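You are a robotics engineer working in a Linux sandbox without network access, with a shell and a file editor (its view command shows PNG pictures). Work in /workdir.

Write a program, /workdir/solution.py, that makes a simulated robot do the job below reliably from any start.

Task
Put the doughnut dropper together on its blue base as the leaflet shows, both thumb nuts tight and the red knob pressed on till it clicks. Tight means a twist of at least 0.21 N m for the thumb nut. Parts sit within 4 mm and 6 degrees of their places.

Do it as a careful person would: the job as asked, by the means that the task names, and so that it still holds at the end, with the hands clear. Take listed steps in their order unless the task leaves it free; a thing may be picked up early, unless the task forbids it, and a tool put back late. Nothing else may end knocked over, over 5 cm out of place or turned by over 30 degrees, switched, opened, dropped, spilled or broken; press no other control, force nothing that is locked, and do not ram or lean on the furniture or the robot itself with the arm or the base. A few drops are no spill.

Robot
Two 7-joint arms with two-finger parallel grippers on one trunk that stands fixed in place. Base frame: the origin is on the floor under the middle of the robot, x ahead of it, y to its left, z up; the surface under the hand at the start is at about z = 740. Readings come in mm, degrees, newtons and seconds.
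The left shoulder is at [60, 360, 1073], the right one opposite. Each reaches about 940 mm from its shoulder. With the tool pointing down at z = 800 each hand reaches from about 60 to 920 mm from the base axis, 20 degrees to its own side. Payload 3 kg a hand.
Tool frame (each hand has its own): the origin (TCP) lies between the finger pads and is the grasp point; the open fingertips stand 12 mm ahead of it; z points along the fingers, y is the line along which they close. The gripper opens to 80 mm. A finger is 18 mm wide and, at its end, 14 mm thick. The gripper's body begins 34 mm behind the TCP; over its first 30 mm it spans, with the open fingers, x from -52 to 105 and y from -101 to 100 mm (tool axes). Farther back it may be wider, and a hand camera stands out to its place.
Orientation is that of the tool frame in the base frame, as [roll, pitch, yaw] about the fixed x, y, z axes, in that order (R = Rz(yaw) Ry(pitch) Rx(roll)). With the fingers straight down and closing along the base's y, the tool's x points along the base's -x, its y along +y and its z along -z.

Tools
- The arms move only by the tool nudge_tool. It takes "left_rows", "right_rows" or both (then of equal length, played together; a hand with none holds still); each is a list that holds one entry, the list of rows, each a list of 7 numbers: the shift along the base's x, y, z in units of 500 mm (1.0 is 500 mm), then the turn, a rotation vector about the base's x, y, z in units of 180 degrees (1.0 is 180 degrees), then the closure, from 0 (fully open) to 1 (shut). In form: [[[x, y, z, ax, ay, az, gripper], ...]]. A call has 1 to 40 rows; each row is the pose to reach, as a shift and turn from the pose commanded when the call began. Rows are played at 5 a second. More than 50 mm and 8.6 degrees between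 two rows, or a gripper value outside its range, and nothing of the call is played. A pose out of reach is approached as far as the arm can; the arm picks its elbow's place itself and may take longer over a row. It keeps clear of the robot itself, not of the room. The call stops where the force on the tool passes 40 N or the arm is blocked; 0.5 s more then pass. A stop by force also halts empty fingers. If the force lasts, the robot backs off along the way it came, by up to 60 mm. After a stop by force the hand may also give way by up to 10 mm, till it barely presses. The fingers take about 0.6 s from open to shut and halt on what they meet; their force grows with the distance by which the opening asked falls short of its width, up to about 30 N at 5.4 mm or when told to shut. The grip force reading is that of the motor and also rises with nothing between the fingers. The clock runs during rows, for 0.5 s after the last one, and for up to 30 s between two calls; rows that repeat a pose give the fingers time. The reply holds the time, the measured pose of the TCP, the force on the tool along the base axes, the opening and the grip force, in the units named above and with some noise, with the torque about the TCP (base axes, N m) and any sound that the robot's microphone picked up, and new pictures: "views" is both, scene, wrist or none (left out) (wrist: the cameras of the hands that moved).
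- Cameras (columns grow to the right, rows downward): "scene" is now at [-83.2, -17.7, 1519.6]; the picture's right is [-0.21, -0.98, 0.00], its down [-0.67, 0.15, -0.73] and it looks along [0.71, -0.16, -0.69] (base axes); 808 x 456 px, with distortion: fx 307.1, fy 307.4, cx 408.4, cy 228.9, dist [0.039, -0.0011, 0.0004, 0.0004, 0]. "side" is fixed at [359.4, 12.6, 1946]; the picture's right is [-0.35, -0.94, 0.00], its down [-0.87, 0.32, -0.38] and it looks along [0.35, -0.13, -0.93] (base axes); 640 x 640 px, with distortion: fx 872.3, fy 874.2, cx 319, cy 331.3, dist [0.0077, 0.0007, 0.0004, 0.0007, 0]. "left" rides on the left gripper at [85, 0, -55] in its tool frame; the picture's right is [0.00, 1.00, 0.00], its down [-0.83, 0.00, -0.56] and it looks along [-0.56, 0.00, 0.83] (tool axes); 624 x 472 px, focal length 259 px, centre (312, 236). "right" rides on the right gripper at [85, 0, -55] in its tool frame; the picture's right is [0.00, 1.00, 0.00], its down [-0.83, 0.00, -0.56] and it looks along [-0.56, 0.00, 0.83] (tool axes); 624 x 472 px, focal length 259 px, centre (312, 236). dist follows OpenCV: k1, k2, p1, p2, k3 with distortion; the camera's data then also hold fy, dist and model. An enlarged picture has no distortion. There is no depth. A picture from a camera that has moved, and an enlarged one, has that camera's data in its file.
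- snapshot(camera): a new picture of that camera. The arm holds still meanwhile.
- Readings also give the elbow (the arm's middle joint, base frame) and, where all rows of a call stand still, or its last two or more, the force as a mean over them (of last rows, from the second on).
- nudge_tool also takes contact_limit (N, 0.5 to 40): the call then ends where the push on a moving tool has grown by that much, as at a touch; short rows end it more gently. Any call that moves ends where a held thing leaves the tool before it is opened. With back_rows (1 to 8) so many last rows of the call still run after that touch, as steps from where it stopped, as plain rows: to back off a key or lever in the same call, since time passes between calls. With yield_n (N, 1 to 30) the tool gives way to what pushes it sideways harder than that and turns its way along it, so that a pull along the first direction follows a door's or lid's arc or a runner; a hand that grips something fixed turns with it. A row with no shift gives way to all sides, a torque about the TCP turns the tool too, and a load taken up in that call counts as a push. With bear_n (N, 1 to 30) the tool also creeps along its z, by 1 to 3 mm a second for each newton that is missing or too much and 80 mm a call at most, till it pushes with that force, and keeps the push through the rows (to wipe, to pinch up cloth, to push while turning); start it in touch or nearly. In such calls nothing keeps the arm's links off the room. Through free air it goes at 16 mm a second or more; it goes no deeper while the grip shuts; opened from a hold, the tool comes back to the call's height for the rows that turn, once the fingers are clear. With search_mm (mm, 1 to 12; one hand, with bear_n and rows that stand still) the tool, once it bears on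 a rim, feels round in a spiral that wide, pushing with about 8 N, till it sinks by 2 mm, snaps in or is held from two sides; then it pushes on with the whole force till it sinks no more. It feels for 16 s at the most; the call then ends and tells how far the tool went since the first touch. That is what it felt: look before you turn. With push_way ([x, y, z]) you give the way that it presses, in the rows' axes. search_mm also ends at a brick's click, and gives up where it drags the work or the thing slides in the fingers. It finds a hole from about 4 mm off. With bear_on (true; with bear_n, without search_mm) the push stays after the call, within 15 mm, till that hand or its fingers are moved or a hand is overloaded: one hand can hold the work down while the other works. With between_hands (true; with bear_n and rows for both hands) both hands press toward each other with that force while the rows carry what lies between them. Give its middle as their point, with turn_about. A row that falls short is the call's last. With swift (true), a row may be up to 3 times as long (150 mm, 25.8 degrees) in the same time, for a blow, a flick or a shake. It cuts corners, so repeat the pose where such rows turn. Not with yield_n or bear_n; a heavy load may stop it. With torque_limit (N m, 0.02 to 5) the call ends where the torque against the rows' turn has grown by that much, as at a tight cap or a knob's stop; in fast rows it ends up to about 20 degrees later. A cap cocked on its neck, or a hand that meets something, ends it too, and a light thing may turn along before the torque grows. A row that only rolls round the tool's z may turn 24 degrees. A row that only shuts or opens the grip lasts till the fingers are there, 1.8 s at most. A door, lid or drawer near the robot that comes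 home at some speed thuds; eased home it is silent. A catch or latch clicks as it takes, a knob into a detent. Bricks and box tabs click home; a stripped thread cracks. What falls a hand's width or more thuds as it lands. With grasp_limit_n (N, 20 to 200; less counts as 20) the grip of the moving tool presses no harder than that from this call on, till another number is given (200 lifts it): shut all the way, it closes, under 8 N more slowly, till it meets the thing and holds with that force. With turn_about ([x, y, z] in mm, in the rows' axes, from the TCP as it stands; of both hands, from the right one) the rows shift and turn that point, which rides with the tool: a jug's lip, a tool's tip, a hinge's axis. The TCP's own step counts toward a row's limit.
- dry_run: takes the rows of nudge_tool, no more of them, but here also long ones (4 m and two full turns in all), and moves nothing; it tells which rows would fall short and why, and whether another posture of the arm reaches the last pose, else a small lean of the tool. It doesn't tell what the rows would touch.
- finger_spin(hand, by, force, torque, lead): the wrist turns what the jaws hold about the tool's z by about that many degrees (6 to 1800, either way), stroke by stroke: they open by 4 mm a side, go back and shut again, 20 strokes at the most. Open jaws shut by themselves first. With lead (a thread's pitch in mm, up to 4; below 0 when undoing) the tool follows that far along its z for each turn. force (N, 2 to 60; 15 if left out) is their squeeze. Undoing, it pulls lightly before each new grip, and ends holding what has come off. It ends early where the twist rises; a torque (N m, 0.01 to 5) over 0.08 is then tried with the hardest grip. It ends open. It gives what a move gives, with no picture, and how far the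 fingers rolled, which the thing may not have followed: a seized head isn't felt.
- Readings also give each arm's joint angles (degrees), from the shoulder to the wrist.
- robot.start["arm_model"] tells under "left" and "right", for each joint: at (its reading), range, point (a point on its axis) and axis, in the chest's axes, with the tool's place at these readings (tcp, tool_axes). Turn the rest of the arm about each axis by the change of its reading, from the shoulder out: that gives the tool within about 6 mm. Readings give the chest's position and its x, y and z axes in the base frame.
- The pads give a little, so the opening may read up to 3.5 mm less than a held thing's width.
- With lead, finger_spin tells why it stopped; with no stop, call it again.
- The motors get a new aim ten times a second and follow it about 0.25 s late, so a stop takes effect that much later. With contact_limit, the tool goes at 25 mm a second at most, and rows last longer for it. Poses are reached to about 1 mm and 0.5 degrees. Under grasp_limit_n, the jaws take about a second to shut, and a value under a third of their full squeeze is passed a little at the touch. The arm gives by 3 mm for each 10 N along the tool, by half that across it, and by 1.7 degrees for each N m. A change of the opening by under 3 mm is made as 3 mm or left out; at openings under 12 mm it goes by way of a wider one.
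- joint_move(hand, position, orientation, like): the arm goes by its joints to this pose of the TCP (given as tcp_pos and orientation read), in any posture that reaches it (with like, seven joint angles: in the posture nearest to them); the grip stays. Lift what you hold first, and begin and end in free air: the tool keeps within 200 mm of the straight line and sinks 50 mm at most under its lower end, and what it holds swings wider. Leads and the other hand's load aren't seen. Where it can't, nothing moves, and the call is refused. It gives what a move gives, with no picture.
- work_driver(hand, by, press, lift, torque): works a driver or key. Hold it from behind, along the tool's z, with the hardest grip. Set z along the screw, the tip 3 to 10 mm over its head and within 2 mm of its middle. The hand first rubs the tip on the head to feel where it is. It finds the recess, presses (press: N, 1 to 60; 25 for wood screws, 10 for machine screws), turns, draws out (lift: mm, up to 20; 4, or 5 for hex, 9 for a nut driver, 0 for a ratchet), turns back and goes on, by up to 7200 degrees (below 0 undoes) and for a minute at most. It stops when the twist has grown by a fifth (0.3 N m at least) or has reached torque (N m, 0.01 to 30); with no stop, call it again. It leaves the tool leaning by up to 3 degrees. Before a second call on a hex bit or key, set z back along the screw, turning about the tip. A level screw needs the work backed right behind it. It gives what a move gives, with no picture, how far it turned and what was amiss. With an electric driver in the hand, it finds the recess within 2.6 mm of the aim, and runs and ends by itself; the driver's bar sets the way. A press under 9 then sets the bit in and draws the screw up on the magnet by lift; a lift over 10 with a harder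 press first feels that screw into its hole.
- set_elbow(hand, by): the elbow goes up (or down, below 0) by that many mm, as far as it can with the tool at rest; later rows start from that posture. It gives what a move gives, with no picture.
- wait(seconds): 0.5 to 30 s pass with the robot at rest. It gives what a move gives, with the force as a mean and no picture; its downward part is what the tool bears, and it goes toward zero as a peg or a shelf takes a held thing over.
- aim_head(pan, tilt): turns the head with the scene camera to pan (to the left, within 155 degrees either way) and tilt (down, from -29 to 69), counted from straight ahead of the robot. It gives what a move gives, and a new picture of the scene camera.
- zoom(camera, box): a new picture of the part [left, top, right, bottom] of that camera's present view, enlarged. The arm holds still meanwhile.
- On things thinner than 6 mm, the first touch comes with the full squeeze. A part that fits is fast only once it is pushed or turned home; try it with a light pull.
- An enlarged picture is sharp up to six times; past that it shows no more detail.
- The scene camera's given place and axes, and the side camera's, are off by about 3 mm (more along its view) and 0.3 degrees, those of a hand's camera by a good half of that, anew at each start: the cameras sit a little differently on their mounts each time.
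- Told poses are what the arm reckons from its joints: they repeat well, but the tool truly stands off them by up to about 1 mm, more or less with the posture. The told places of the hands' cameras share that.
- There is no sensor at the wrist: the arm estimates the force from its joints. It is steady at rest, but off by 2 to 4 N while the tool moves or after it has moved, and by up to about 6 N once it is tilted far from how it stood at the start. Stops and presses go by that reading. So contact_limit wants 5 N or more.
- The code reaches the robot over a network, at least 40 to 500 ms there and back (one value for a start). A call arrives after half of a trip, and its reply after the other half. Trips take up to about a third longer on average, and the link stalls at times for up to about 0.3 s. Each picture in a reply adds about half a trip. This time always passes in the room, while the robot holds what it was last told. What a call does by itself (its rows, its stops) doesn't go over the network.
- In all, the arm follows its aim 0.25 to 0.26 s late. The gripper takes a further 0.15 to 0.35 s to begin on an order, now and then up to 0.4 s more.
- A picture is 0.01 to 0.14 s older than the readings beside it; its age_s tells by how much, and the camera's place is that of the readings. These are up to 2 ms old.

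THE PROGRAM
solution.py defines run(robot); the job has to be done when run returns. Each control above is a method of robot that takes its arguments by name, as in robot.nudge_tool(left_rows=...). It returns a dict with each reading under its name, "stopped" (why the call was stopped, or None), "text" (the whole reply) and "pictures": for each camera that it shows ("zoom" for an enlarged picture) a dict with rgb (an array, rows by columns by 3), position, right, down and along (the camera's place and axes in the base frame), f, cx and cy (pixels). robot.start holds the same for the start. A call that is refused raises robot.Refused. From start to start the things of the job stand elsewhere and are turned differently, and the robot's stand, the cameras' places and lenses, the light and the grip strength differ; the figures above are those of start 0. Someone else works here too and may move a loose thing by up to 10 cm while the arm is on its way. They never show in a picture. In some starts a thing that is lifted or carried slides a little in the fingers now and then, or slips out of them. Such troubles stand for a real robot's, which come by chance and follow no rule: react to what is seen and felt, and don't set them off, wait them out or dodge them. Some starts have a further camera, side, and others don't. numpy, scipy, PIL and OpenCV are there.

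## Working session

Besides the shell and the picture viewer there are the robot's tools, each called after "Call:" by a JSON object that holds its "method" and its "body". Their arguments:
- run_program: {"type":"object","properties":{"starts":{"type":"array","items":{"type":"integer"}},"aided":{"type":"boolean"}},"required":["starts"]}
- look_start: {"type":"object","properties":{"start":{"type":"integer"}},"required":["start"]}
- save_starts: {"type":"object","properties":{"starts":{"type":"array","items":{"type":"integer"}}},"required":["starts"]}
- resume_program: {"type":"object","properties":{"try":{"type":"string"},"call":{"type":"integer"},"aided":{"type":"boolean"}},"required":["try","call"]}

Start 0 reads:
clock: 0.0
left_tcp_pos: [409.9, 592.0, 1000.7]
left_orientation: [180.0, 0.1, 180.0]
left_force: [0.0, 0.0, 0.0]
left_torque: [0.0, 0.0, 0.0]
left_opening: 80.0
left_finger_force: 0.1
left_joint angles: [-34.4, -16.6, 0.9, 148.0, 0.4, 48.6, -33.9]
left_elbow: [51.0, 352.9, 1398.9]
right_tcp_pos: [514.8, -338.0, 1044.2]
right_orientation: [180.0, 0.0, 180.0]
right_force: [0.0, 0.0, 0.0]
right_torque: [0.0, 0.0, 0.0]
right_opening: 80.0
right_finger_force: 0.0
right_joint angles: [1.6, -14.0, 1.2, 138.3, 0.3, 55.7, 2.5]
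right_elbow: [64.0, -357.9, 1399.9]
chest position: [0.0, -0.0, 1073.0]
chest axes: [[1.0, 0.0, 0.0], [0.0, 1.0, 0.0], [0.0, 0.0, 1.0]]
head pan, tilt: [-12.4, 43.2]
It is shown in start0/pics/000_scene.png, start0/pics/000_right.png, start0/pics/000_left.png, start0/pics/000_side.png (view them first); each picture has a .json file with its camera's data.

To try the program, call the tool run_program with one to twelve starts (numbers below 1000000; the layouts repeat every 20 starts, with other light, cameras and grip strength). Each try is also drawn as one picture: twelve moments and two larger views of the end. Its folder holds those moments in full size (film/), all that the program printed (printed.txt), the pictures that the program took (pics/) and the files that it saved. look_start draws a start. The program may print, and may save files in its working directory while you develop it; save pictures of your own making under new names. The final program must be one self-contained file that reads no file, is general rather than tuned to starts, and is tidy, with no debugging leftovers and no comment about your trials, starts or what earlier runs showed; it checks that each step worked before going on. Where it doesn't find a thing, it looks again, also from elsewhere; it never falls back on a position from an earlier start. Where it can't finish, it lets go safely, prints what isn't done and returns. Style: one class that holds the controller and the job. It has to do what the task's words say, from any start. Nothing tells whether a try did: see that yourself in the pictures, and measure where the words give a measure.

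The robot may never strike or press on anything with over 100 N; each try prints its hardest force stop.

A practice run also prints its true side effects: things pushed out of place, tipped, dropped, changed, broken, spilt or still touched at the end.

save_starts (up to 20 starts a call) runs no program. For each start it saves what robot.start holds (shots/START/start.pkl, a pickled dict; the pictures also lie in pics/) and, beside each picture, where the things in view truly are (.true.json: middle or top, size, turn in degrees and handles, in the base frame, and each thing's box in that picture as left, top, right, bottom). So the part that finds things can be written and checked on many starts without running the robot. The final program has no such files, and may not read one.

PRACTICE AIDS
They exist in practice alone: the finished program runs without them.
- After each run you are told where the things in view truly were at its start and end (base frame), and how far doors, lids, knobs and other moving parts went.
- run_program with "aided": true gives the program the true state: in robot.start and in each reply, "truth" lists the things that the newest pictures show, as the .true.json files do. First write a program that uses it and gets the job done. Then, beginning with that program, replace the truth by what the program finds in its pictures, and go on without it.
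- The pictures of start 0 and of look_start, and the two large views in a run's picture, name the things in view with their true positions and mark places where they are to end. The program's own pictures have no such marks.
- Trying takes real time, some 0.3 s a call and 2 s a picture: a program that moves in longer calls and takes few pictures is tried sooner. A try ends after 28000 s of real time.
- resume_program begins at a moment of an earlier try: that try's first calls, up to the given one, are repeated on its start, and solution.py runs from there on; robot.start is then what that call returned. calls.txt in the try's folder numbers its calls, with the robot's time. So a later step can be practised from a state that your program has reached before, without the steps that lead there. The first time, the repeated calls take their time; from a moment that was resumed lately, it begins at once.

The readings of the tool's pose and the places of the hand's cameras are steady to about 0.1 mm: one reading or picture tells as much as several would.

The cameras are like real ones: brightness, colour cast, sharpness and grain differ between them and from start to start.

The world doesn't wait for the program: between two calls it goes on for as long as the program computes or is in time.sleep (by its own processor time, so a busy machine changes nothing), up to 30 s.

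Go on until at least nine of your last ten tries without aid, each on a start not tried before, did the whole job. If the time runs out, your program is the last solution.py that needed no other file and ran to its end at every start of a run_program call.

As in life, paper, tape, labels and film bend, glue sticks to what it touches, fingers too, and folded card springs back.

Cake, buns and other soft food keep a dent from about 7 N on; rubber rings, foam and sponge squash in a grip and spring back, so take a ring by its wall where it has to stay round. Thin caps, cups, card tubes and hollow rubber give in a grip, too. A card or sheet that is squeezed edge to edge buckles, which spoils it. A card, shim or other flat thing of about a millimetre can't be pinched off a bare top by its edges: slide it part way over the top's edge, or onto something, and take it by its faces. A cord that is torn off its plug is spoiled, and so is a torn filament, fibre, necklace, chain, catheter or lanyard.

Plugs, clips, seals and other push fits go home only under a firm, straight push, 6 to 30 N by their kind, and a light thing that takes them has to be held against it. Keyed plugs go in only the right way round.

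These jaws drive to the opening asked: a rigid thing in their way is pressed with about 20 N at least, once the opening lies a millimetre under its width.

```bash
cd /workdir; ls -laR . | head -50; cat start0/pics/*.json; python3 -c "import cv2, scipy, numpy; print(cv2.__version__, scipy.__version__, numpy.__version__)"; nproc; free -g
```

```text
.:
total 16
drwxr-xr-x  4 agent agent 4096 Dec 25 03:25 .
drwxr-xr-x 22 root  root  4096 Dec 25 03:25 ..
drwxr-xr-x  2 agent agent 4096 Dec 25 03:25 pics
drwxr-xr-x  3 agent agent 4096 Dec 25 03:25 start0

./pics:
total 8
drwxr-xr-x 2 agent agent 4096 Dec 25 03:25 .
drwxr-xr-x 4 agent agent 4096 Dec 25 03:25 ..

./start0:
total 12
drwxr-xr-x 3 agent agent 4096 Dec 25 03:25 .
drwxr-xr-x 4 agent agent 4096 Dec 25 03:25 ..
drwxr-xr-x 2 agent agent 4096 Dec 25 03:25 pics

./start0/pics:
total 1924
drwxr-xr-x 2 agent agent   4096 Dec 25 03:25 .
drwxr-xr-x 3 agent agent   4096 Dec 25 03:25 ..
-rw-r--r-- 1 agent agent    191 Jan  1  1970 000_left.json
-rw-r--r-- 1 agent agent 427715 Jan  1  1970 000_left.png
-rw-r--r-- 1 agent agent    194 Jan  1  1970 000_right.json
-rw-r--r-- 1 agent agent 337506 Jan  1  1970 000_right.png
-rw-r--r-- 1 agent agent    274 Jan  1  1970 000_scene.json
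-rw-r--r-- 1 agent agent 539161 Jan  1  1970 000_scene.png
-rw-r--r-- 1 agent agent    272 Jan  1  1970 000_side.json
-rw-r--r-- 1 agent agent 632098 Jan  1  1970 000_side.png
{"position": [324.8, 592.5, 1055.5], "right": [-0.0006, 1.0, -0.0003], "down": [0.8262, 0.0007, 0.5634], "along": [0.5634, 0.0, -0.8262], "f": 259.1, "cx": 312.0, "cy": 236.0, "age_s": 0.098}{"position": [430.6, -337.5, 1099.3], "right": [-0.0001, 1.0, -0.0001], "down": [0.8271, 0.0001, 0.562], "along": [0.562, -0.0001, -0.8271], "f": 259.1, "cx": 312.0, "cy": 236.0, "age_s": 0.093}{"position": [-83.2, -17.7, 1519.6], "right": [-0.2143, -0.9768, 0.0], "down": [-0.6691, 0.1468, -0.7285], "along": [0.7116, -0.1561, -0.6851], "f": 307.1, "cx": 408.4, "cy": 228.9, "fy": 307.4, "dist": [0.039, -0.0011, 0.0004, 0.0004, 0], "model": "radial", "age_s": 0.094}{"position": [359.4, 12.6, 1946.0], "right": [-0.3484, -0.9374, 0.0], "down": [-0.8689, 0.3229, -0.3752], "along": [0.3517, -0.1307, -0.927], "f": 872.3, "cx": 319.0, "cy": 331.3, "fy": 874.2, "dist": [0.0077, 0.0007, 0.0004, 0.0007, 0], "model": "radial", "age_s": 0.101}4.12.0 1.16.1 2.3.5
2
               total        used        free      shared  buff/cache   available
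Mem:               3           0           3           0           0           3
Swap:              0           0           0
```

View /workdir/start0/pics/000_scene.png

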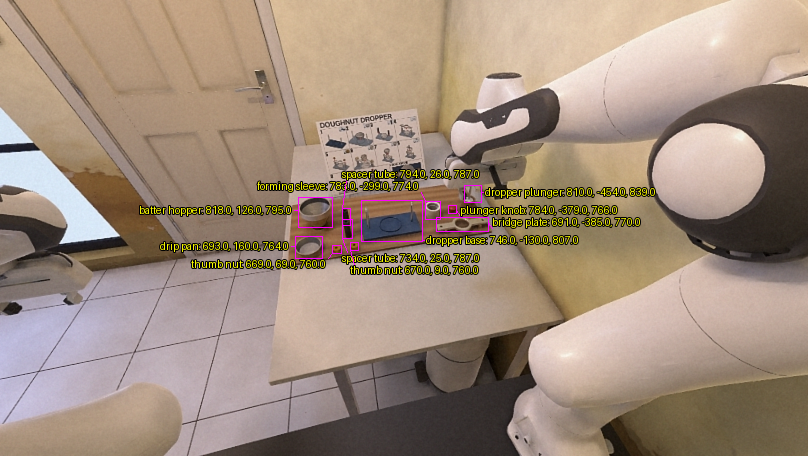

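View /workdir/start0/pics/000_right.png

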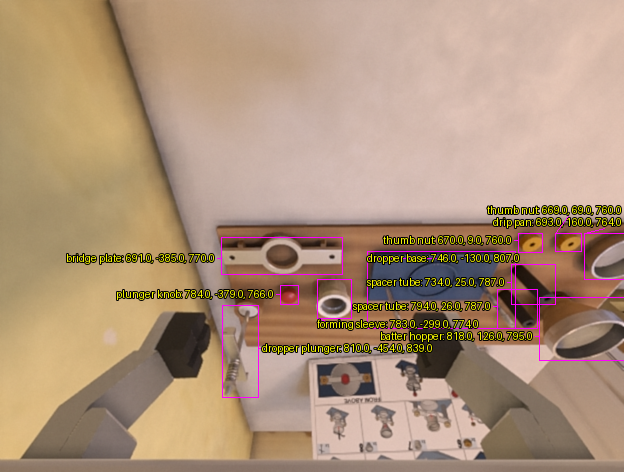

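View /workdir/start0/pics/000_left.png

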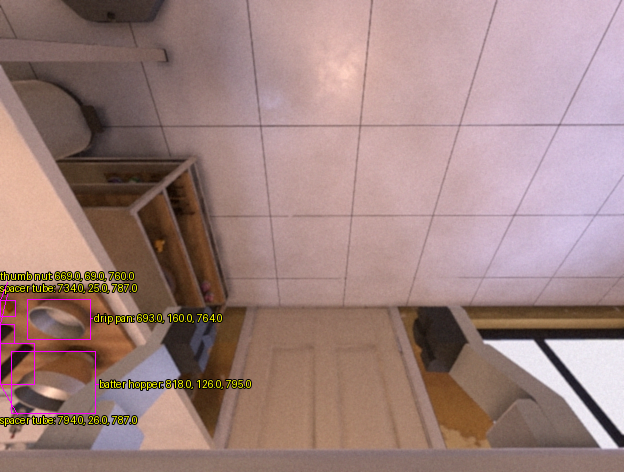

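View /workdir/start0/pics/000_side.png

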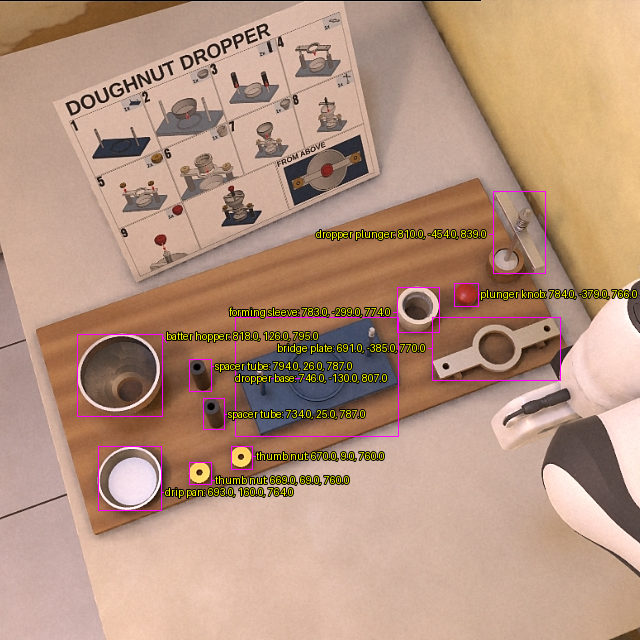

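Call:
{"method": "save_starts", "body": {"starts": [0,1,2,3,4,5,6,7,8,9,10,11,12,13,14,15,16,17,18,19]}}

```text
shots/0: start.pkl, pics/000_scene.true.json, pics/000_right.true.json, pics/000_left.true.json, pics/000_side.true.json
shots/1: start.pkl, pics/000_scene.true.json, pics/000_right.true.json, pics/000_left.true.json, pics/000_side.true.json
shots/2: start.pkl, pics/000_scene.true.json, pics/000_right.true.json, pics/000_left.true.json, pics/000_side.true.json
shots/3: start.pkl, pics/000_scene.true.json, pics/000_right.true.json, pics/000_left.true.json, pics/000_side.true.json
shots/4: start.pkl, pics/000_scene.true.json, pics/000_right.true.json, pics/000_left.true.json, pics/000_side.true.json
shots/5: start.pkl, pics/000_scene.true.json, pics/000_right.true.json, pics/000_left.true.json, pics/000_side.true.json
shots/6: start.pkl, pics/000_scene.true.json, pics/000_right.true.json, pics/000_left.true.json, pics/000_side.true.json
shots/7: start.pkl, pics/000_scene.true.json, pics/000_right.true.json, pics/000_left.true.json, pics/000_side.true.json
shots/8: start.pkl, pics/000_scene.true.json, pics/000_right.true.json, pics/000_left.true.json, pics/000_side.true.json
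shots/9: start.pkl, pics/000_scene.true.json, pics/000_right.true.json, pics/000_left.true.json, pics/000_side.true.json
shots/10: start.pkl, pics/000_scene.true.json, pics/000_right.true.json, pics/000_left.true.json, pics/000_side.true.json
shots/11: start.pkl, pics/000_scene.true.json, pics/000_right.true.json, pics/000_left.true.json, pics/000_side.true.json
shots/12: start.pkl, pics/000_scene.true.json, pics/000_right.true.json, pics/000_left.true.json, pics/000_side.true.json
shots/13: start.pkl, pics/000_scene.true.json, pics/000_right.true.json, pics/000_left.true.json, pics/000_side.true.json
shots/14: start.pkl, pics/000_scene.true.json, pics/000_right.true.json, pics/000_left.true.json, pics/000_side.true.json
shots/15: start.pkl, pics/000_scene.true.json, pics/000_right.true.json, pics/000_left.true.json, pics/000_side.true.json
shots/16: start.pkl, pics/000_scene.true.json, pics/000_right.true.json, pics/000_left.true.json, pics/000_side.true.json
shots/17: start.pkl, pics/000_scene.true.json, pics/000_right.true.json, pics/000_left.true.json, pics/000_side.true.json
shots/18: start.pkl, pics/000_scene.true.json, pics/000_right.true.json, pics/000_left.true.json, pics/000_side.true.json
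shots/19: start.pkl, pics/000_scene.true.json, pics/000_right.true.json, pics/000_left.true.json, pics/000_side.true.json
```

```bash
cd /workdir; ls -R shots | head -40; cat shots/0/pics/*side*.true.json
```

```text
shots:
0
1
10
11
12
13
14
15
16
17
18
19
2
3
4
5
6
7
8
9

shots/0:
pics
start.pkl

shots/0/pics:
000_left.json
000_left.png
000_left.true.json
000_right.json
000_right.png
000_right.true.json
000_scene.json
000_scene.png
000_scene.true.json
000_side.json
000_side.png
000_side.true.json

{"time_s": 0.0, "things": [{"name": "dropper base", "centre": [746.0, -130.0, 807.0], "size": [210.0, 110.0, 111.0], "yaw": -89.0, "tilt": 0, "foot_top_z": [752.0, 863.0], "box": [235, 317, 398, 436]}, {"name": "drip pan", "centre": [693.0, 160.0, 764.0], "size": [86.0, 86.0, 24.0], "yaw": -89.0, "tilt": 0, "foot_top_z": [752.0, 776.0], "box": [98, 446, 161, 510]}, {"name": "bridge plate", "centre": [691.0, -385.0, 770.0], "size": [190.0, 70.0, 8.0], "yaw": -89.0, "tilt": 0, "foot_top_z": [766.0, 774.0], "box": [432, 317, 560, 380]}, {"name": "forming sleeve", "centre": [783.0, -299.0, 774.0], "size": [59.0, 59.0, 44.0], "yaw": -89.0, "tilt": 0, "foot_top_z": [752.0, 795.0], "box": [397, 287, 439, 332]}, {"name": "batter hopper", "centre": [818.0, 126.0, 795.0], "size": [110.0, 110.0, 87.0], "yaw": -89.0, "tilt": 0, "foot_top_z": [752.0, 839.0], "box": [77, 334, 162, 416]}, {"name": "dropper plunger", "centre": [810.0, -454.0, 839.0], "size": [126.0, 35.0, 175.0], "yaw": 1.0, "tilt": 0, "foot_top_z": [752.0, 927.0], "box": [493, 191, 545, 273]}, {"name": "spacer tube", "centre": [734.0, 25.0, 787.0], "size": [22.0, 22.0, 70.0], "yaw": -89.0, "tilt": 0, "foot_top_z": [752.0, 822.0], "box": [203, 398, 224, 429]}, {"name": "spacer tube", "centre": [794.0, 26.0, 787.0], "size":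 [22.0, 22.0, 70.0], "yaw": -89.0, "tilt": 0, "foot_top_z": [752.0, 822.0], "box": [189, 359, 211, 391]}, {"name": "plunger knob", "centre": [784.0, -379.0, 766.0], "size": [32.0, 32.0, 28.0], "yaw": -179.0, "tilt": 0, "foot_top_z": [752.0, 780.0], "box": [454, 283, 478, 306]}, {"name": "thumb nut", "centre": [669.0, 69.0, 760.0], "size": [28.0, 28.0, 16.0], "yaw": -179.0, "tilt": 0, "foot_top_z": [752.0, 768.0], "box": [189, 462, 211, 484]}, {"name": "thumb nut", "centre": [670.0, 9.0, 760.0], "size": [28.0, 28.0, 16.0], "yaw": -179.0, "tilt": 0, "foot_top_z": [752.0, 768.0], "box": [231, 446, 252, 469]}]}
```

```bash
cd /workdir; cat > inspect0.py <<'E'
import pickle, json, numpy as np, glob
s=pickle.load(open('shots/0/start.pkl','rb'))
for k,v in s.items():
    if k=='pictures':
        for c,p in v.items(): print(c,{kk:(vv.shape if kk=='rgb' else vv) for kk,vv in p.items()})
    else: print(k,v)
for i in range(20):
    s=pickle.load(open(f'shots/{i}/start.pkl','rb'))
    T={}
    for f in glob.glob(f'shots/{i}/pics/*.true.json'):
        for t in json.load(open(f))['things']:
            T[(t['name'],tuple(t['centre']))]=t
    print('---',i,list(s['pictures']),s['left_tcp_pos'],s['right_tcp_pos'],s['chest position'],s['head pan, tilt'])
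    for k in sorted(T): 
        t=T[k]; print('   ',t['name'],t['centre'],t['size'],t['yaw'],t['foot_top_z'])
E
python3 inspect0.py
```

```text
stopped None
text clock: 0.0
left_tcp_pos: [409.9, 592.0, 1000.7]
left_orientation: [180.0, 0.1, 180.0]
left_force: [0.0, 0.0, 0.0]
left_torque: [0.0, 0.0, 0.0]
left_opening: 80.0
left_finger_force: 0.1
left_joint angles: [-34.4, -16.6, 0.9, 148.0, 0.4, 48.6, -33.9]
left_elbow: [51.0, 352.9, 1398.9]
right_tcp_pos: [514.8, -338.0, 1044.2]
right_orientation: [180.0, 0.0, 180.0]
right_force: [0.0, 0.0, 0.0]
right_torque: [0.0, 0.0, 0.0]
right_opening: 80.0
right_finger_force: 0.0
right_joint angles: [1.6, -14.0, 1.2, 138.3, 0.3, 55.7, 2.5]
right_elbow: [64.0, -357.9, 1399.9]
chest position: [0.0, -0.0, 1073.0]
chest axes: [[1.0, 0.0, 0.0], [0.0, 1.0, 0.0], [0.0, 0.0, 1.0]]
head pan, tilt: [-12.4, 43.2]
clock 0.0
left_tcp_pos [409.9, 592.0, 1000.7]
left_orientation [180.0, 0.1, 180.0]
left_force [0.0, 0.0, 0.0]
left_torque [0.0, 0.0, 0.0]
left_opening 80.0
left_finger_force 0.1
left_joint angles [-34.4, -16.6, 0.9, 148.0, 0.4, 48.6, -33.9]
left_elbow [51.0, 352.9, 1398.9]
right_tcp_pos [514.8, -338.0, 1044.2]
right_orientation [180.0, 0.0, 180.0]
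right_force [0.0, 0.0, 0.0]
right_torque [0.0, 0.0, 0.0]
right_opening 80.0
right_finger_force 0.0
right_joint angles [1.6, -14.0, 1.2, 138.3, 0.3, 55.7, 2.5]
right_elbow [64.0, -357.9, 1399.9]
chest position [0.0, -0.0, 1073.0]
chest axes [[1.0, 0.0, 0.0], [0.0, 1.0, 0.0], [0.0, 0.0, 1.0]]
head pan, tilt [-12.4, 43.2]
scene {'position': array([ -83.2,  -17.7, 1519.6]), 'right': array([-0.2143, -0.9768,  0.    ]), 'down': array([-0.6691,  0.1468, -0.7285]), 'along': array([ 0.7116, -0.1561, -0.6851]), 'f': 307.1, 'cx': 408.4, 'cy': 228.9, 'fy': 307.4, 'dist': array([ 0.039 , -0.0011,  0.0004,  0.0004,  0.    ]), 'model': 'radial', 'age_s': 0.094, 'rgb': (456, 808, 3)}
right {'position': array([ 430.6, -337.5, 1099.3]), 'right': array([-1.e-04,  1.e+00, -1.e-04]), 'down': array([8.271e-01, 1.000e-04, 5.620e-01]), 'along': array([ 5.620e-01, -1.000e-04, -8.271e-01]), 'f': 259.1, 'cx': 312.0, 'cy': 236.0, 'age_s': 0.093, 'rgb': (472, 624, 3)}
left {'position': array([ 324.8,  592.5, 1055.5]), 'right': array([-6.e-04,  1.e+00, -3.e-04]), 'down': array([8.262e-01, 7.000e-04, 5.634e-01]), 'along': array([ 0.5634,  0.    , -0.8262]), 'f': 259.1, 'cx': 312.0, 'cy': 236.0, 'age_s': 0.098, 'rgb': (472, 624, 3)}
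side {'position': array([ 359.4,   12.6, 1946. ]), 'right': array([-0.3484, -0.9374,  0.    ]), 'down': array([-0.8689,  0.3229, -0.3752]), 'along': array([ 0.3517, -0.1307, -0.927 ]), 'f': 872.3, 'cx': 319.0, 'cy': 331.3, 'fy': 874.2, 'dist': array([0.0077, 0.0007, 0.0004, 0.0007, 0.    ]), 'model': 'radial', 'age_s': 0.101, 'rgb': (640, 640, 3)}
arm_model {'left': {'at': [-34.45, -16.61, 0.87, 147.96, 0.4, 48.61, -33.85], 'range': [[-164.0, 164.0], [-99.0, 99.0], [-164.0, 164.0], [6.0, 174.0], [-164.0, 164.0], [-33.0, 179.0], [-209.0, 119.0]], 'point': [[60.0, 360.0, 0.0], [60.0, 360.0, 0.0], [-14.5, 308.9, 302.8], [51.4, 352.6, 326.4], [336.4, 543.0, 134.6], [336.4, 543.0, 134.6], [409.6, 592.0, 27.7]], 'axis': [[0.0, 0.0, -1.0], [-0.5657, 0.8246, 0.0], [0.2357, 0.1617, -0.9583], [-0.5535, 0.8328, 0.0044], [-0.6236, -0.4179, 0.6606], [-0.5573, 0.8303, -0.0008], [-0.0011, 0.0002, 1.0]], 'slides': [False, False, False, False, False, False, False], 'tcp': [409.7, 592.0, -72.3], 'tool_axes': [[-1.0, -0.0004, -0.0011], [-0.0004, 1.0, -0.0002], [0.0011, -0.0002, -1.0]]}, 'right': {'at': [1.55, -13.97, 1.17, 138.26, 0.34, 55.74, 2.49], 'range': [[-164.0, 164.0], [-99.0, 99.0], [-164.0, 164.0], [6.0, 174.0], [-164.0, 164.0], [-33.0, 179.0], [-209.0, 119.0]], 'point': [[60.0, -360.0, 0.0], [60.0, -360.0, 0.0], [-16.3, -362.1, 306.7], [63.7, -358.2, 326.6], [427.1, -341.9, 178.4], [427.1, -341.9, 178.4], [514.9, -338.1, 71.3]], 'axis': [[0.0, 0.0, 1.0], [-0.0271, 0.9996, 0.0], [-0.2413, -0.0065, 0.9704], [-0.0469, 0.9989, -0.0049], [0.8254, 0.036, -0.5634], [-0.0436, 0.9991, -0.0001], [-0.0005, -0.0001, -1.0]], 'slides': [False, False, False, False, False, False, False], 'tcp': [514.9, -338.1, -28.7], 'tool_axes': [[-1.0, -0.0002, 0.0005], [-0.0002, 1.0, -0.0001], [-0.0005, -0.0001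, -1.0]]}}
--- 0 ['scene', 'right', 'left', 'side'] [409.9, 592.0, 1000.7] [514.8, -338.0, 1044.2] [0.0, -0.0, 1073.0] [-12.4, 43.2]
    batter hopper [818.0, 126.0, 795.0] [110.0, 110.0, 87.0] -89.0 [752.0, 839.0]
    bridge plate [691.0, -385.0, 770.0] [190.0, 70.0, 8.0] -89.0 [766.0, 774.0]
    drip pan [693.0, 160.0, 764.0] [86.0, 86.0, 24.0] -89.0 [752.0, 776.0]
    dropper base [746.0, -130.0, 807.0] [210.0, 110.0, 111.0] -89.0 [752.0, 863.0]
    dropper plunger [810.0, -454.0, 839.0] [126.0, 35.0, 175.0] 1.0 [752.0, 927.0]
    forming sleeve [783.0, -299.0, 774.0] [59.0, 59.0, 44.0] -89.0 [752.0, 795.0]
    plunger knob [784.0, -379.0, 766.0] [32.0, 32.0, 28.0] -179.0 [752.0, 780.0]
    spacer tube [734.0, 25.0, 787.0] [22.0, 22.0, 70.0] -89.0 [752.0, 822.0]
    spacer tube [794.0, 26.0, 787.0] [22.0, 22.0, 70.0] -89.0 [752.0, 822.0]
    thumb nut [669.0, 69.0, 760.0] [28.0, 28.0, 16.0] -179.0 [752.0, 768.0]
    thumb nut [670.0, 9.0, 760.0] [28.0, 28.0, 16.0] -179.0 [752.0, 768.0]
--- 1 ['scene', 'right', 'left', 'side'] [603.4, 206.9, 1064.3] [521.3, -393.5, 1055.0] [-0.2, 0.1, 1073.0] [-11.8, 44.5]
    batter hopper [834.0, 128.0, 795.0] [110.0, 110.0, 87.0] -89.0 [752.0, 839.0]
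    bridge plate [706.0, -383.0, 770.0] [190.0, 70.0, 8.0] -89.0 [766.0, 774.0]
    drip pan [709.0, 162.0, 764.0] [86.0, 86.0, 24.0] -89.0 [752.0, 776.0]
    dropper base [762.0, -128.0, 807.0] [210.0, 110.0, 111.0] -89.0 [752.0, 863.0]
    dropper plunger [824.0, -452.0, 839.0] [126.0, 35.0, 175.0] 1.0 [752.0, 927.0]
    forming sleeve [798.0, -298.0, 774.0] [59.0, 59.0, 44.0] -89.0 [752.0, 795.0]
    plunger knob [799.0, -378.0, 766.0] [32.0, 32.0, 28.0] -179.0 [752.0, 780.0]
    spacer tube [750.0, 27.0, 787.0] [22.0, 22.0, 70.0] -89.0 [752.0, 822.0]
    spacer tube [810.0, 28.0, 787.0] [22.0, 22.0, 70.0] -89.0 [752.0, 822.0]
    thumb nut [685.0, 11.0, 760.0] [28.0, 28.0, 16.0] -179.0 [752.0, 768.0]
    thumb nut [685.0, 71.0, 760.0] [28.0, 28.0, 16.0] -179.0 [752.0, 768.0]
--- 2 ['scene', 'right', 'left', 'side'] [679.9, 108.2, 1102.4] [490.1, -341.1, 1028.6] [0.1, -0.0, 1073.0] [-10.9, 41.0]
    batter hopper [831.0, 30.0, 795.0] [110.0, 110.0, 87.0] -92.0 [752.0, 839.0]
    bridge plate [677.0, -474.0, 770.0] [190.0, 70.0, 8.0] -92.0 [766.0, 774.0]
    doughnut dropper board [805.0, -224.0, 762.0] [720.0, 320.0, 44.0] -92.0 [740.0, 784.0]
    drip pan [708.0, 70.0, 764.0] [86.0, 86.0, 24.0] -92.0 [752.0, 776.0]
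    dropper base [745.0, -222.0, 807.0] [210.0, 110.0, 111.0] -92.0 [752.0, 863.0]
    dropper plunger [792.0, -549.0, 839.0] [126.0, 35.0, 175.0] -2.0 [752.0, 927.0]
    forming sleeve [773.0, -393.0, 774.0] [59.0, 59.0, 44.0] -92.0 [752.0, 795.0]
    plunger knob [770.0, -473.0, 766.0] [32.0, 32.0, 28.0] 178.0 [752.0, 780.0]
    spacer tube [742.0, -66.0, 787.0] [22.0, 22.0, 70.0] -92.0 [752.0, 822.0]
    spacer tube [802.0, -69.0, 787.0] [22.0, 22.0, 70.0] -92.0 [752.0, 822.0]
    thumb nut [676.0, -79.0, 760.0] [28.0, 28.0, 16.0] 178.0 [752.0, 768.0]
    thumb nut [679.0, -19.0, 760.0] [28.0, 28.0, 16.0] 178.0 [752.0, 768.0]
--- 3 ['scene', 'right', 'left', 'side'] [504.8, 166.6, 1094.7] [456.8, -257.2, 1007.8] [-0.1, 0.2, 1073.0] [-8.7, 41.4]
    batter hopper [843.0, 123.0, 795.0] [110.0, 110.0, 87.0] -89.0 [752.0, 839.0]
    bridge plate [719.0, -389.0, 770.0] [190.0, 70.0, 8.0] -89.0 [766.0, 774.0]
    drip pan [717.0, 156.0, 764.0] [86.0, 86.0, 24.0] -89.0 [752.0, 776.0]
    dropper base [772.0, -133.0, 807.0] [210.0, 110.0, 111.0] -89.0 [752.0, 863.0]
    dropper plunger [838.0, -457.0, 839.0] [126.0, 35.0, 175.0] 1.0 [752.0, 927.0]
    forming sleeve [810.0, -302.0, 774.0] [59.0, 59.0, 44.0] -89.0 [752.0, 795.0]
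    plunger knob [812.0, -382.0, 766.0] [32.0, 32.0, 28.0] -179.0 [752.0, 780.0]
    spacer tube [760.0, 22.0, 787.0] [22.0, 22.0, 70.0] -89.0 [752.0, 822.0]
    spacer tube [820.0, 23.0, 787.0] [22.0, 22.0, 70.0] -89.0 [752.0, 822.0]
    thumb nut [694.0, 66.0, 760.0] [28.0, 28.0, 16.0] -179.0 [752.0, 768.0]
    thumb nut [695.0, 6.0, 760.0] [28.0, 28.0, 16.0] -179.0 [752.0, 768.0]
--- 4 ['scene', 'right', 'left', 'side'] [587.4, 121.3, 1012.2] [480.5, -258.0, 1097.4] [-0.1, -0.2, 1073.1] [-2.9, 41.4]
    batter hopper [830.0, 131.0, 795.0] [110.0, 110.0, 87.0] -88.0 [752.0, 839.0]
    bridge plate [711.0, -383.0, 770.0] [190.0, 70.0, 8.0] -88.0 [766.0, 774.0]
    doughnut dropper board [822.0, -124.0, 762.0] [720.0, 320.0, 44.0] -88.0 [740.0, 784.0]
    drip pan [704.0, 163.0, 764.0] [86.0, 86.0, 24.0] -88.0 [752.0, 776.0]
    dropper base [762.0, -126.0, 807.0] [210.0, 110.0, 111.0] -88.0 [752.0, 863.0]
    dropper plunger [830.0, -449.0, 839.0] [126.0, 35.0, 175.0] 2.0 [752.0, 927.0]
    forming sleeve [801.0, -295.0, 774.0] [59.0, 59.0, 44.0] -88.0 [752.0, 795.0]
    plunger knob [803.0, -375.0, 766.0] [32.0, 32.0, 28.0] -178.0 [752.0, 780.0]
    spacer tube [747.0, 29.0, 787.0] [22.0, 22.0, 70.0] -88.0 [752.0, 822.0]
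    spacer tube [807.0, 30.0, 787.0] [22.0, 22.0, 70.0] -88.0 [752.0, 822.0]
    thumb nut [681.0, 72.0, 760.0] [28.0, 28.0, 16.0] -178.0 [752.0, 768.0]
    thumb nut [683.0, 12.0, 760.0] [28.0, 28.0, 16.0] -178.0 [752.0, 768.0]
--- 5 ['scene', 'right', 'left', 'side'] [516.6, 176.1, 1024.7] [469.0, -244.1, 1084.5] [0.1, -0.0, 1073.0] [-8.0, 40.8]
    batter hopper [852.0, 135.0, 795.0] [110.0, 110.0, 87.0] -90.0 [752.0, 839.0]
    bridge plate [717.0, -374.0, 770.0] [190.0, 70.0, 8.0] -90.0 [766.0, 774.0]
    drip pan [728.0, 171.0, 764.0] [86.0, 86.0, 24.0] -90.0 [752.0, 776.0]
    dropper base [776.0, -120.0, 807.0] [210.0, 110.0, 111.0] -90.0 [752.0, 863.0]
    dropper plunger [835.0, -445.0, 839.0] [126.0, 35.0, 175.0] 0.0 [752.0, 927.0]
    forming sleeve [810.0, -290.0, 774.0] [59.0, 59.0, 44.0] -90.0 [752.0, 795.0]
    plunger knob [810.0, -370.0, 766.0] [32.0, 32.0, 28.0] 180.0 [752.0, 780.0]
    spacer tube [767.0, 35.0, 787.0] [22.0, 22.0, 70.0] -90.0 [752.0, 822.0]
    spacer tube [827.0, 35.0, 787.0] [22.0, 22.0, 70.0] -90.0 [752.0, 822.0]
    thumb nut [702.0, 21.0, 760.0] [28.0, 28.0, 16.0] 180.0 [752.0, 768.0]
    thumb nut [702.0, 81.0, 760.0] [28.0, 28.0, 16.0] 180.0 [752.0, 768.0]
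--- 6 ['scene', 'right', 'left', 'side'] [529.1, 191.2, 1023.1] [535.9, -374.2, 1045.9] [0.1, 0.0, 1073.0] [-3.4, 40.7]
    batter hopper [830.0, 135.0, 795.0] [110.0, 110.0, 87.0] -90.0 [752.0, 839.0]
    bridge plate [701.0, -376.0, 770.0] [190.0, 70.0, 8.0] -90.0 [766.0, 774.0]
    drip pan [704.0, 169.0, 764.0] [86.0, 86.0, 24.0] -90.0 [752.0, 776.0]
    dropper base [757.0, -121.0, 807.0] [210.0, 110.0, 111.0] -90.0 [752.0, 863.0]
    dropper plunger [819.0, -445.0, 839.0] [126.0, 35.0, 175.0] 0.0 [752.0, 927.0]
    forming sleeve [793.0, -290.0, 774.0] [59.0, 59.0, 44.0] -90.0 [752.0, 795.0]
    plunger knob [794.0, -370.0, 766.0] [32.0, 32.0, 28.0] -180.0 [752.0, 780.0]
    spacer tube [745.0, 34.0, 787.0] [22.0, 22.0, 70.0] -90.0 [752.0, 822.0]
    spacer tube [805.0, 35.0, 787.0] [22.0, 22.0, 70.0] -90.0 [752.0, 822.0]
    thumb nut [680.0, 79.0, 760.0] [28.0, 28.0, 16.0] -180.0 [752.0, 768.0]
    thumb nut [681.0, 19.0, 760.0] [28.0, 28.0, 16.0] -180.0 [752.0, 768.0]
--- 7 ['scene', 'right', 'left', 'side'] [532.1, 137.8, 1020.2] [488.0, -256.5, 999.5] [0.2, -0.1, 1073.2] [-7.3, 41.4]
    batter hopper [848.0, 127.0, 795.0] [110.0, 110.0, 87.0] -90.0 [752.0, 839.0]
    bridge plate [718.0, -384.0, 770.0] [190.0, 70.0, 8.0] -90.0 [766.0, 774.0]
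    doughnut dropper board [835.0, -128.0, 762.0] [720.0, 320.0, 44.0] -90.0 [740.0, 784.0]
    drip pan [723.0, 161.0, 764.0] [86.0, 86.0, 24.0] -90.0 [752.0, 776.0]
    dropper base [775.0, -129.0, 807.0] [210.0, 110.0, 111.0] -90.0 [752.0, 863.0]
    dropper plunger [837.0, -453.0, 839.0] [126.0, 35.0, 175.0] 0.0 [752.0, 927.0]
    forming sleeve [811.0, -298.0, 774.0] [59.0, 59.0, 44.0] -90.0 [752.0, 795.0]
    plunger knob [811.0, -378.0, 766.0] [32.0, 32.0, 28.0] -180.0 [752.0, 780.0]
    spacer tube [764.0, 26.0, 787.0] [22.0, 22.0, 70.0] -90.0 [752.0, 822.0]
    spacer tube [824.0, 27.0, 787.0] [22.0, 22.0, 70.0] -90.0 [752.0, 822.0]
    thumb nut [698.0, 71.0, 760.0] [28.0, 28.0, 16.0] -180.0 [752.0, 768.0]
    thumb nut [699.0, 11.0, 760.0] [28.0, 28.0, 16.0] -180.0 [752.0, 768.0]
--- 8 ['scene', 'right', 'left', 'side'] [543.8, 106.7, 1063.2] [460.6, -257.0, 1014.0] [0.1, -0.1, 1073.1] [-12.0, 43.6]
    batter hopper [830.0, 127.0, 795.0] [110.0, 110.0, 87.0] -92.0 [752.0, 839.0]
    bridge plate [678.0, -378.0, 770.0] [190.0, 70.0, 8.0] -92.0 [766.0, 774.0]
    drip pan [706.0, 167.0, 764.0] [86.0, 86.0, 24.0] -92.0 [752.0, 776.0]
    dropper base [745.0, -125.0, 807.0] [210.0, 110.0, 111.0] -92.0 [752.0, 863.0]
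    dropper plunger [793.0, -452.0, 839.0] [126.0, 35.0, 175.0] -2.0 [752.0, 927.0]
    forming sleeve [774.0, -296.0, 774.0] [59.0, 59.0, 44.0] -92.0 [752.0, 795.0]
    plunger knob [771.0, -376.0, 766.0] [32.0, 32.0, 28.0] 178.0 [752.0, 780.0]
    spacer tube [741.0, 30.0, 787.0] [22.0, 22.0, 70.0] -92.0 [752.0, 822.0]
    spacer tube [801.0, 28.0, 787.0] [22.0, 22.0, 70.0] -92.0 [752.0, 822.0]
    thumb nut [676.0, 18.0, 760.0] [28.0, 28.0, 16.0] 178.0 [752.0, 768.0]
    thumb nut [678.0, 78.0, 760.0] [28.0, 28.0, 16.0] 178.0 [752.0, 768.0]
--- 9 ['scene', 'right', 'left', 'side'] [682.9, 125.4, 1041.7] [478.3, -253.6, 1010.7] [-0.1, 0.1, 1072.9] [-10.7, 41.2]
    batter hopper [824.0, 128.0, 795.0] [110.0, 110.0, 87.0] -93.0 [752.0, 839.0]
    bridge plate [661.0, -373.0, 770.0] [190.0, 70.0, 8.0] -93.0 [766.0, 774.0]
    doughnut dropper board [794.0, -126.0, 762.0] [720.0, 320.0, 44.0] -93.0 [740.0, 784.0]
    drip pan [702.0, 170.0, 764.0] [86.0, 86.0, 24.0] -93.0 [752.0, 776.0]
    dropper base [734.0, -122.0, 807.0] [210.0, 110.0, 111.0] -93.0 [752.0, 863.0]
    dropper plunger [775.0, -450.0, 839.0] [126.0, 35.0, 175.0] -3.0 [752.0, 927.0]
    forming sleeve [759.0, -294.0, 774.0] [59.0, 59.0, 44.0] -93.0 [752.0, 795.0]
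    plunger knob [754.0, -374.0, 766.0] [32.0, 32.0, 28.0] 177.0 [752.0, 780.0]
    spacer tube [734.0, 33.0, 787.0] [22.0, 22.0, 70.0] -93.0 [752.0, 822.0]
    spacer tube [794.0, 29.0, 787.0] [22.0, 22.0, 70.0] -93.0 [752.0, 822.0]
    thumb nut [668.0, 22.0, 760.0] [28.0, 28.0, 16.0] 177.0 [752.0, 768.0]
    thumb nut [671.0, 82.0, 760.0] [28.0, 28.0, 16.0] 177.0 [752.0, 768.0]
--- 10 ['scene', 'right', 'left', 'side'] [583.5, 141.7, 1078.1] [585.4, -302.3, 1048.4] [-0.1, -0.1, 1072.8] [-16.9, 35.7]
    batter hopper [832.0, 131.0, 795.0] [110.0, 110.0, 87.0] -89.0 [752.0, 839.0]
    bridge plate [706.0, -381.0, 770.0] [190.0, 70.0, 8.0] -89.0 [766.0, 774.0]
    doughnut dropper board [821.0, -124.0, 762.0] [720.0, 320.0, 44.0] -89.0 [740.0, 784.0]
    drip pan [707.0, 164.0, 764.0] [86.0, 86.0, 24.0] -89.0 [752.0, 776.0]
    dropper base [761.0, -125.0, 807.0] [210.0, 110.0, 111.0] -89.0 [752.0, 863.0]
    dropper plunger [825.0, -449.0, 839.0] [126.0, 35.0, 175.0] 1.0 [752.0, 927.0]
    forming sleeve [798.0, -295.0, 774.0] [59.0, 59.0, 44.0] -89.0 [752.0, 795.0]
    plunger knob [799.0, -374.0, 766.0] [32.0, 32.0, 28.0] -179.0 [752.0, 780.0]
    spacer tube [749.0, 30.0, 787.0] [22.0, 22.0, 70.0] -89.0 [752.0, 822.0]
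    spacer tube [809.0, 31.0, 787.0] [22.0, 22.0, 70.0] -89.0 [752.0, 822.0]
    thumb nut [683.0, 74.0, 760.0] [28.0, 28.0, 16.0] -179.0 [752.0, 768.0]
    thumb nut [684.0, 14.0, 760.0] [28.0, 28.0, 16.0] -179.0 [752.0, 768.0]
--- 11 ['scene', 'right', 'left', 'side'] [538.7, 191.3, 1074.3] [602.7, -344.0, 1010.6] [0.1, 0.1, 1073.0] [-3.0, 43.2]
    batter hopper [832.0, 134.0, 795.0] [110.0, 110.0, 87.0] -92.0 [752.0, 839.0]
    bridge plate [682.0, -372.0, 770.0] [190.0, 70.0, 8.0] -92.0 [766.0, 774.0]
    doughnut dropper board [808.0, -121.0, 762.0] [720.0, 320.0, 44.0] -92.0 [740.0, 784.0]
    drip pan [708.0, 173.0, 764.0] [86.0, 86.0, 24.0] -92.0 [752.0, 776.0]
    dropper base [749.0, -119.0, 807.0] [210.0, 110.0, 111.0] -92.0 [752.0, 863.0]
    dropper plunger [798.0, -445.0, 839.0] [126.0, 35.0, 175.0] -2.0 [752.0, 927.0]
    forming sleeve [778.0, -290.0, 774.0] [59.0, 59.0, 44.0] -92.0 [752.0, 795.0]
    plunger knob [775.0, -370.0, 766.0] [32.0, 32.0, 28.0] 178.0 [752.0, 780.0]
    spacer tube [744.0, 37.0, 787.0] [22.0, 22.0, 70.0] -92.0 [752.0, 822.0]
    spacer tube [804.0, 35.0, 787.0] [22.0, 22.0, 70.0] -92.0 [752.0, 822.0]
    thumb nut [678.0, 24.0, 760.0] [28.0, 28.0, 16.0] 178.0 [752.0, 768.0]
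    thumb nut [680.0, 84.0, 760.0] [28.0, 28.0, 16.0] 178.0 [752.0, 768.0]
--- 12 ['scene', 'right', 'left', 'side'] [543.3, 112.3, 1101.7] [582.4, -285.1, 1060.7] [0.2, -0.1, 1073.2] [-3.1, 42.3]
    batter hopper [843.0, 130.0, 795.0] [110.0, 110.0, 87.0] -91.0 [752.0, 839.0]
    bridge plate [704.0, -378.0, 770.0] [190.0, 70.0, 8.0] -91.0 [766.0, 774.0]
    doughnut dropper board [825.0, -125.0, 762.0] [720.0, 320.0, 44.0] -91.0 [740.0, 784.0]
    drip pan [719.0, 166.0, 764.0] [86.0, 86.0, 24.0] -91.0 [752.0, 776.0]
    dropper base [765.0, -124.0, 807.0] [210.0, 110.0, 111.0] -91.0 [752.0, 863.0]
    dropper plunger [821.0, -450.0, 839.0] [126.0, 35.0, 175.0] -1.0 [752.0, 927.0]
    forming sleeve [798.0, -295.0, 774.0] [59.0, 59.0, 44.0] -91.0 [752.0, 795.0]
    plunger knob [797.0, -375.0, 766.0] [32.0, 32.0, 28.0] 179.0 [752.0, 780.0]
    spacer tube [757.0, 31.0, 787.0] [22.0, 22.0, 70.0] -91.0 [752.0, 822.0]
    spacer tube [817.0, 30.0, 787.0] [22.0, 22.0, 70.0] -91.0 [752.0, 822.0]
    thumb nut [692.0, 17.0, 760.0] [28.0, 28.0, 16.0] 179.0 [752.0, 768.0]
    thumb nut [692.0, 77.0, 760.0] [28.0, 28.0, 16.0] 179.0 [752.0, 768.0]
--- 13 ['scene', 'right', 'left', 'side'] [678.2, 152.3, 1018.3] [605.9, -318.8, 1049.5] [-0.0, 0.2, 1073.1] [-11.4, 43.9]
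    batter hopper [848.0, 133.0, 795.0] [110.0, 110.0, 87.0] -90.0 [752.0, 839.0]
    bridge plate [712.0, -376.0, 770.0] [190.0, 70.0, 8.0] -90.0 [766.0, 774.0]
    doughnut dropper board [831.0, -122.0, 762.0] [720.0, 320.0, 44.0] -90.0 [740.0, 784.0]
    drip pan [723.0, 169.0, 764.0] [86.0, 86.0, 24.0] -90.0 [752.0, 776.0]
    dropper base [771.0, -122.0, 807.0] [210.0, 110.0, 111.0] -90.0 [752.0, 863.0]
    dropper plunger [830.0, -447.0, 839.0] [126.0, 35.0, 175.0] 0.0 [752.0, 927.0]
    forming sleeve [806.0, -292.0, 774.0] [59.0, 59.0, 44.0] -90.0 [752.0, 795.0]
    plunger knob [805.0, -372.0, 766.0] [32.0, 32.0, 28.0] 180.0 [752.0, 780.0]
    spacer tube [762.0, 33.0, 787.0] [22.0, 22.0, 70.0] -90.0 [752.0, 822.0]
    spacer tube [822.0, 33.0, 787.0] [22.0, 22.0, 70.0] -90.0 [752.0, 822.0]
    thumb nut [697.0, 19.0, 760.0] [28.0, 28.0, 16.0] 180.0 [752.0, 768.0]
    thumb nut [697.0, 79.0, 760.0] [28.0, 28.0, 16.0] 180.0 [752.0, 768.0]
--- 14 ['scene', 'right', 'left', 'side'] [542.1, 135.4, 1034.0] [491.0, -244.3, 1017.3] [0.2, 0.1, 1073.0] [-9.4, 42.2]
    batter hopper [826.0, 132.0, 795.0] [110.0, 110.0, 87.0] -91.0 [752.0, 839.0]
    bridge plate [683.0, -375.0, 770.0] [190.0, 70.0, 8.0] -91.0 [766.0, 774.0]
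    doughnut dropper board [806.0, -123.0, 762.0] [720.0, 320.0, 44.0] -91.0 [740.0, 784.0]
    drip pan [702.0, 169.0, 764.0] [86.0, 86.0, 24.0] -91.0 [752.0, 776.0]
    dropper base [746.0, -122.0, 807.0] [210.0, 110.0, 111.0] -91.0 [752.0, 863.0]
    dropper plunger [799.0, -448.0, 839.0] [126.0, 35.0, 175.0] -1.0 [752.0, 927.0]
    forming sleeve [777.0, -292.0, 774.0] [59.0, 59.0, 44.0] -91.0 [752.0, 795.0]
    plunger knob [776.0, -372.0, 766.0] [32.0, 32.0, 28.0] 179.0 [752.0, 780.0]
    spacer tube [739.0, 34.0, 787.0] [22.0, 22.0, 70.0] -91.0 [752.0, 822.0]
    spacer tube [799.0, 32.0, 787.0] [22.0, 22.0, 70.0] -91.0 [752.0, 822.0]
    thumb nut [674.0, 20.0, 760.0] [28.0, 28.0, 16.0] 179.0 [752.0, 768.0]
    thumb nut [675.0, 80.0, 760.0] [28.0, 28.0, 16.0] 179.0 [752.0, 768.0]
--- 15 ['scene', 'right', 'left', 'side'] [678.5, 158.5, 1002.1] [532.6, -305.9, 1047.1] [-0.1, 0.3, 1073.0] [-12.6, 43.1]
    batter hopper [841.0, 127.0, 795.0] [110.0, 110.0, 87.0] -91.0 [752.0, 839.0]
    bridge plate [701.0, -381.0, 770.0] [190.0, 70.0, 8.0] -91.0 [766.0, 774.0]
    doughnut dropper board [822.0, -128.0, 762.0] [720.0, 320.0, 44.0] -91.0 [740.0, 784.0]
    drip pan [716.0, 164.0, 764.0] [86.0, 86.0, 24.0] -91.0 [752.0, 776.0]
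    dropper base [762.0, -127.0, 807.0] [210.0, 110.0, 111.0] -91.0 [752.0, 863.0]
    dropper plunger [818.0, -453.0, 839.0] [126.0, 35.0, 175.0] -1.0 [752.0, 927.0]
    forming sleeve [795.0, -297.0, 774.0] [59.0, 59.0, 44.0] -91.0 [752.0, 795.0]
    plunger knob [794.0, -377.0, 766.0] [32.0, 32.0, 28.0] 179.0 [752.0, 780.0]
    spacer tube [754.0, 28.0, 787.0] [22.0, 22.0, 70.0] -91.0 [752.0, 822.0]
    spacer tube [814.0, 27.0, 787.0] [22.0, 22.0, 70.0] -91.0 [752.0, 822.0]
    thumb nut [689.0, 14.0, 760.0] [28.0, 28.0, 16.0] 179.0 [752.0, 768.0]
    thumb nut [690.0, 74.0, 760.0] [28.0, 28.0, 16.0] 179.0 [752.0, 768.0]
--- 16 ['scene', 'right', 'left', 'side'] [504.7, 156.0, 1074.1] [477.6, -286.6, 1100.1] [0.0, 0.0, 1073.0] [-5.7, 41.5]
    batter hopper [817.0, 136.0, 795.0] [110.0, 110.0, 87.0] -89.0 [752.0, 839.0]
    bridge plate [697.0, -377.0, 770.0] [190.0, 70.0, 8.0] -89.0 [766.0, 774.0]
    drip pan [691.0, 168.0, 764.0] [86.0, 86.0, 24.0] -89.0 [752.0, 776.0]
    dropper base [748.0, -121.0, 807.0] [210.0, 110.0, 111.0] -89.0 [752.0, 863.0]
    dropper plunger [817.0, -444.0, 839.0] [126.0, 35.0, 175.0] 1.0 [752.0, 927.0]
    forming sleeve [788.0, -290.0, 774.0] [59.0, 59.0, 44.0] -89.0 [752.0, 795.0]
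    plunger knob [790.0, -370.0, 766.0] [32.0, 32.0, 28.0] -179.0 [752.0, 780.0]
    spacer tube [734.0, 34.0, 787.0] [22.0, 22.0, 70.0] -89.0 [752.0, 822.0]
    spacer tube [794.0, 36.0, 787.0] [22.0, 22.0, 70.0] -89.0 [752.0, 822.0]
    thumb nut [668.0, 77.0, 760.0] [28.0, 28.0, 16.0] -179.0 [752.0, 768.0]
    thumb nut [670.0, 17.0, 760.0] [28.0, 28.0, 16.0] -179.0 [752.0, 768.0]
--- 17 ['scene', 'right', 'left', 'side'] [539.2, 165.3, 1045.5] [541.2, -296.9, 1036.9] [-0.1, 0.0, 1072.8] [-3.7, 41.7]
    batter hopper [844.0, 132.0, 795.0] [110.0, 110.0, 87.0] -91.0 [752.0, 839.0]
    bridge plate [706.0, -377.0, 770.0] [190.0, 70.0, 8.0] -91.0 [766.0, 774.0]
    doughnut dropper board [826.0, -123.0, 762.0] [720.0, 320.0, 44.0] -91.0 [740.0, 784.0]
    drip pan [720.0, 168.0, 764.0] [86.0, 86.0, 24.0] -91.0 [752.0, 776.0]
    dropper base [766.0, -122.0, 807.0] [210.0, 110.0, 111.0] -91.0 [752.0, 863.0]
    dropper plunger [823.0, -448.0, 839.0] [126.0, 35.0, 175.0] -1.0 [752.0, 927.0]
    forming sleeve [800.0, -293.0, 774.0] [59.0, 59.0, 44.0] -91.0 [752.0, 795.0]
    plunger knob [799.0, -373.0, 766.0] [32.0, 32.0, 28.0] 179.0 [752.0, 780.0]
    spacer tube [758.0, 33.0, 787.0] [22.0, 22.0, 70.0] -91.0 [752.0, 822.0]
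    spacer tube [818.0, 32.0, 787.0] [22.0, 22.0, 70.0] -91.0 [752.0, 822.0]
    thumb nut [693.0, 18.0, 760.0] [28.0, 28.0, 16.0] 179.0 [752.0, 768.0]
    thumb nut [694.0, 78.0, 760.0] [28.0, 28.0, 16.0] 179.0 [752.0, 768.0]
--- 18 ['scene', 'right', 'left', 'side'] [511.3, 173.7, 1003.0] [436.8, -318.4, 1006.2] [-0.0, -0.2, 1073.1] [-5.2, 41.1]
    batter hopper [845.0, 137.0, 795.0] [110.0, 110.0, 87.0] -90.0 [752.0, 839.0]
    bridge plate [712.0, -373.0, 770.0] [190.0, 70.0, 8.0] -90.0 [766.0, 774.0]
    drip pan [720.0, 172.0, 764.0] [86.0, 86.0, 24.0] -90.0 [752.0, 776.0]
    dropper base [770.0, -118.0, 807.0] [210.0, 110.0, 111.0] -90.0 [752.0, 863.0]
    dropper plunger [830.0, -443.0, 839.0] [126.0, 35.0, 175.0] 0.0 [752.0, 927.0]
    forming sleeve [805.0, -288.0, 774.0] [59.0, 59.0, 44.0] -90.0 [752.0, 795.0]
    plunger knob [805.0, -368.0, 766.0] [32.0, 32.0, 28.0] -180.0 [752.0, 780.0]
    spacer tube [760.0, 37.0, 787.0] [22.0, 22.0, 70.0] -90.0 [752.0, 822.0]
    spacer tube [820.0, 37.0, 787.0] [22.0, 22.0, 70.0] -90.0 [752.0, 822.0]
    thumb nut [695.0, 22.0, 760.0] [28.0, 28.0, 16.0] -180.0 [752.0, 768.0]
    thumb nut [695.0, 82.0, 760.0] [28.0, 28.0, 16.0] -180.0 [752.0, 768.0]
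--- 19 ['scene', 'right', 'left', 'side'] [604.2, 102.7, 1076.5] [530.6, -258.2, 1050.7] [0.0, -0.2, 1072.9] [-12.0, 43.7]
    batter hopper [845.0, 137.0, 795.0] [110.0, 110.0, 87.0] -90.0 [752.0, 839.0]
    bridge plate [712.0, -373.0, 770.0] [190.0, 70.0, 8.0] -90.0 [766.0, 774.0]
    doughnut dropper board [830.0, -118.0, 762.0] [720.0, 320.0, 44.0] -90.0 [740.0, 784.0]
    drip pan [720.0, 172.0, 764.0] [86.0, 86.0, 24.0] -90.0 [752.0, 776.0]
    dropper base [770.0, -118.0, 807.0] [210.0, 110.0, 111.0] -90.0 [752.0, 863.0]
    dropper plunger [830.0, -443.0, 839.0] [126.0, 35.0, 175.0] 0.0 [752.0, 927.0]
    forming sleeve [805.0, -288.0, 774.0] [59.0, 59.0, 44.0] -90.0 [752.0, 795.0]
    plunger knob [805.0, -368.0, 766.0] [32.0, 32.0, 28.0] 180.0 [752.0, 780.0]
    spacer tube [760.0, 37.0, 787.0] [22.0, 22.0, 70.0] -90.0 [752.0, 822.0]
    spacer tube [820.0, 37.0, 787.0] [22.0, 22.0, 70.0] -90.0 [752.0, 822.0]
    thumb nut [695.0, 22.0, 760.0] [28.0, 28.0, 16.0] -180.0 [752.0, 768.0]
    thumb nut [695.0, 82.0, 760.0] [28.0, 28.0, 16.0] -180.0 [752.0, 768.0]
```

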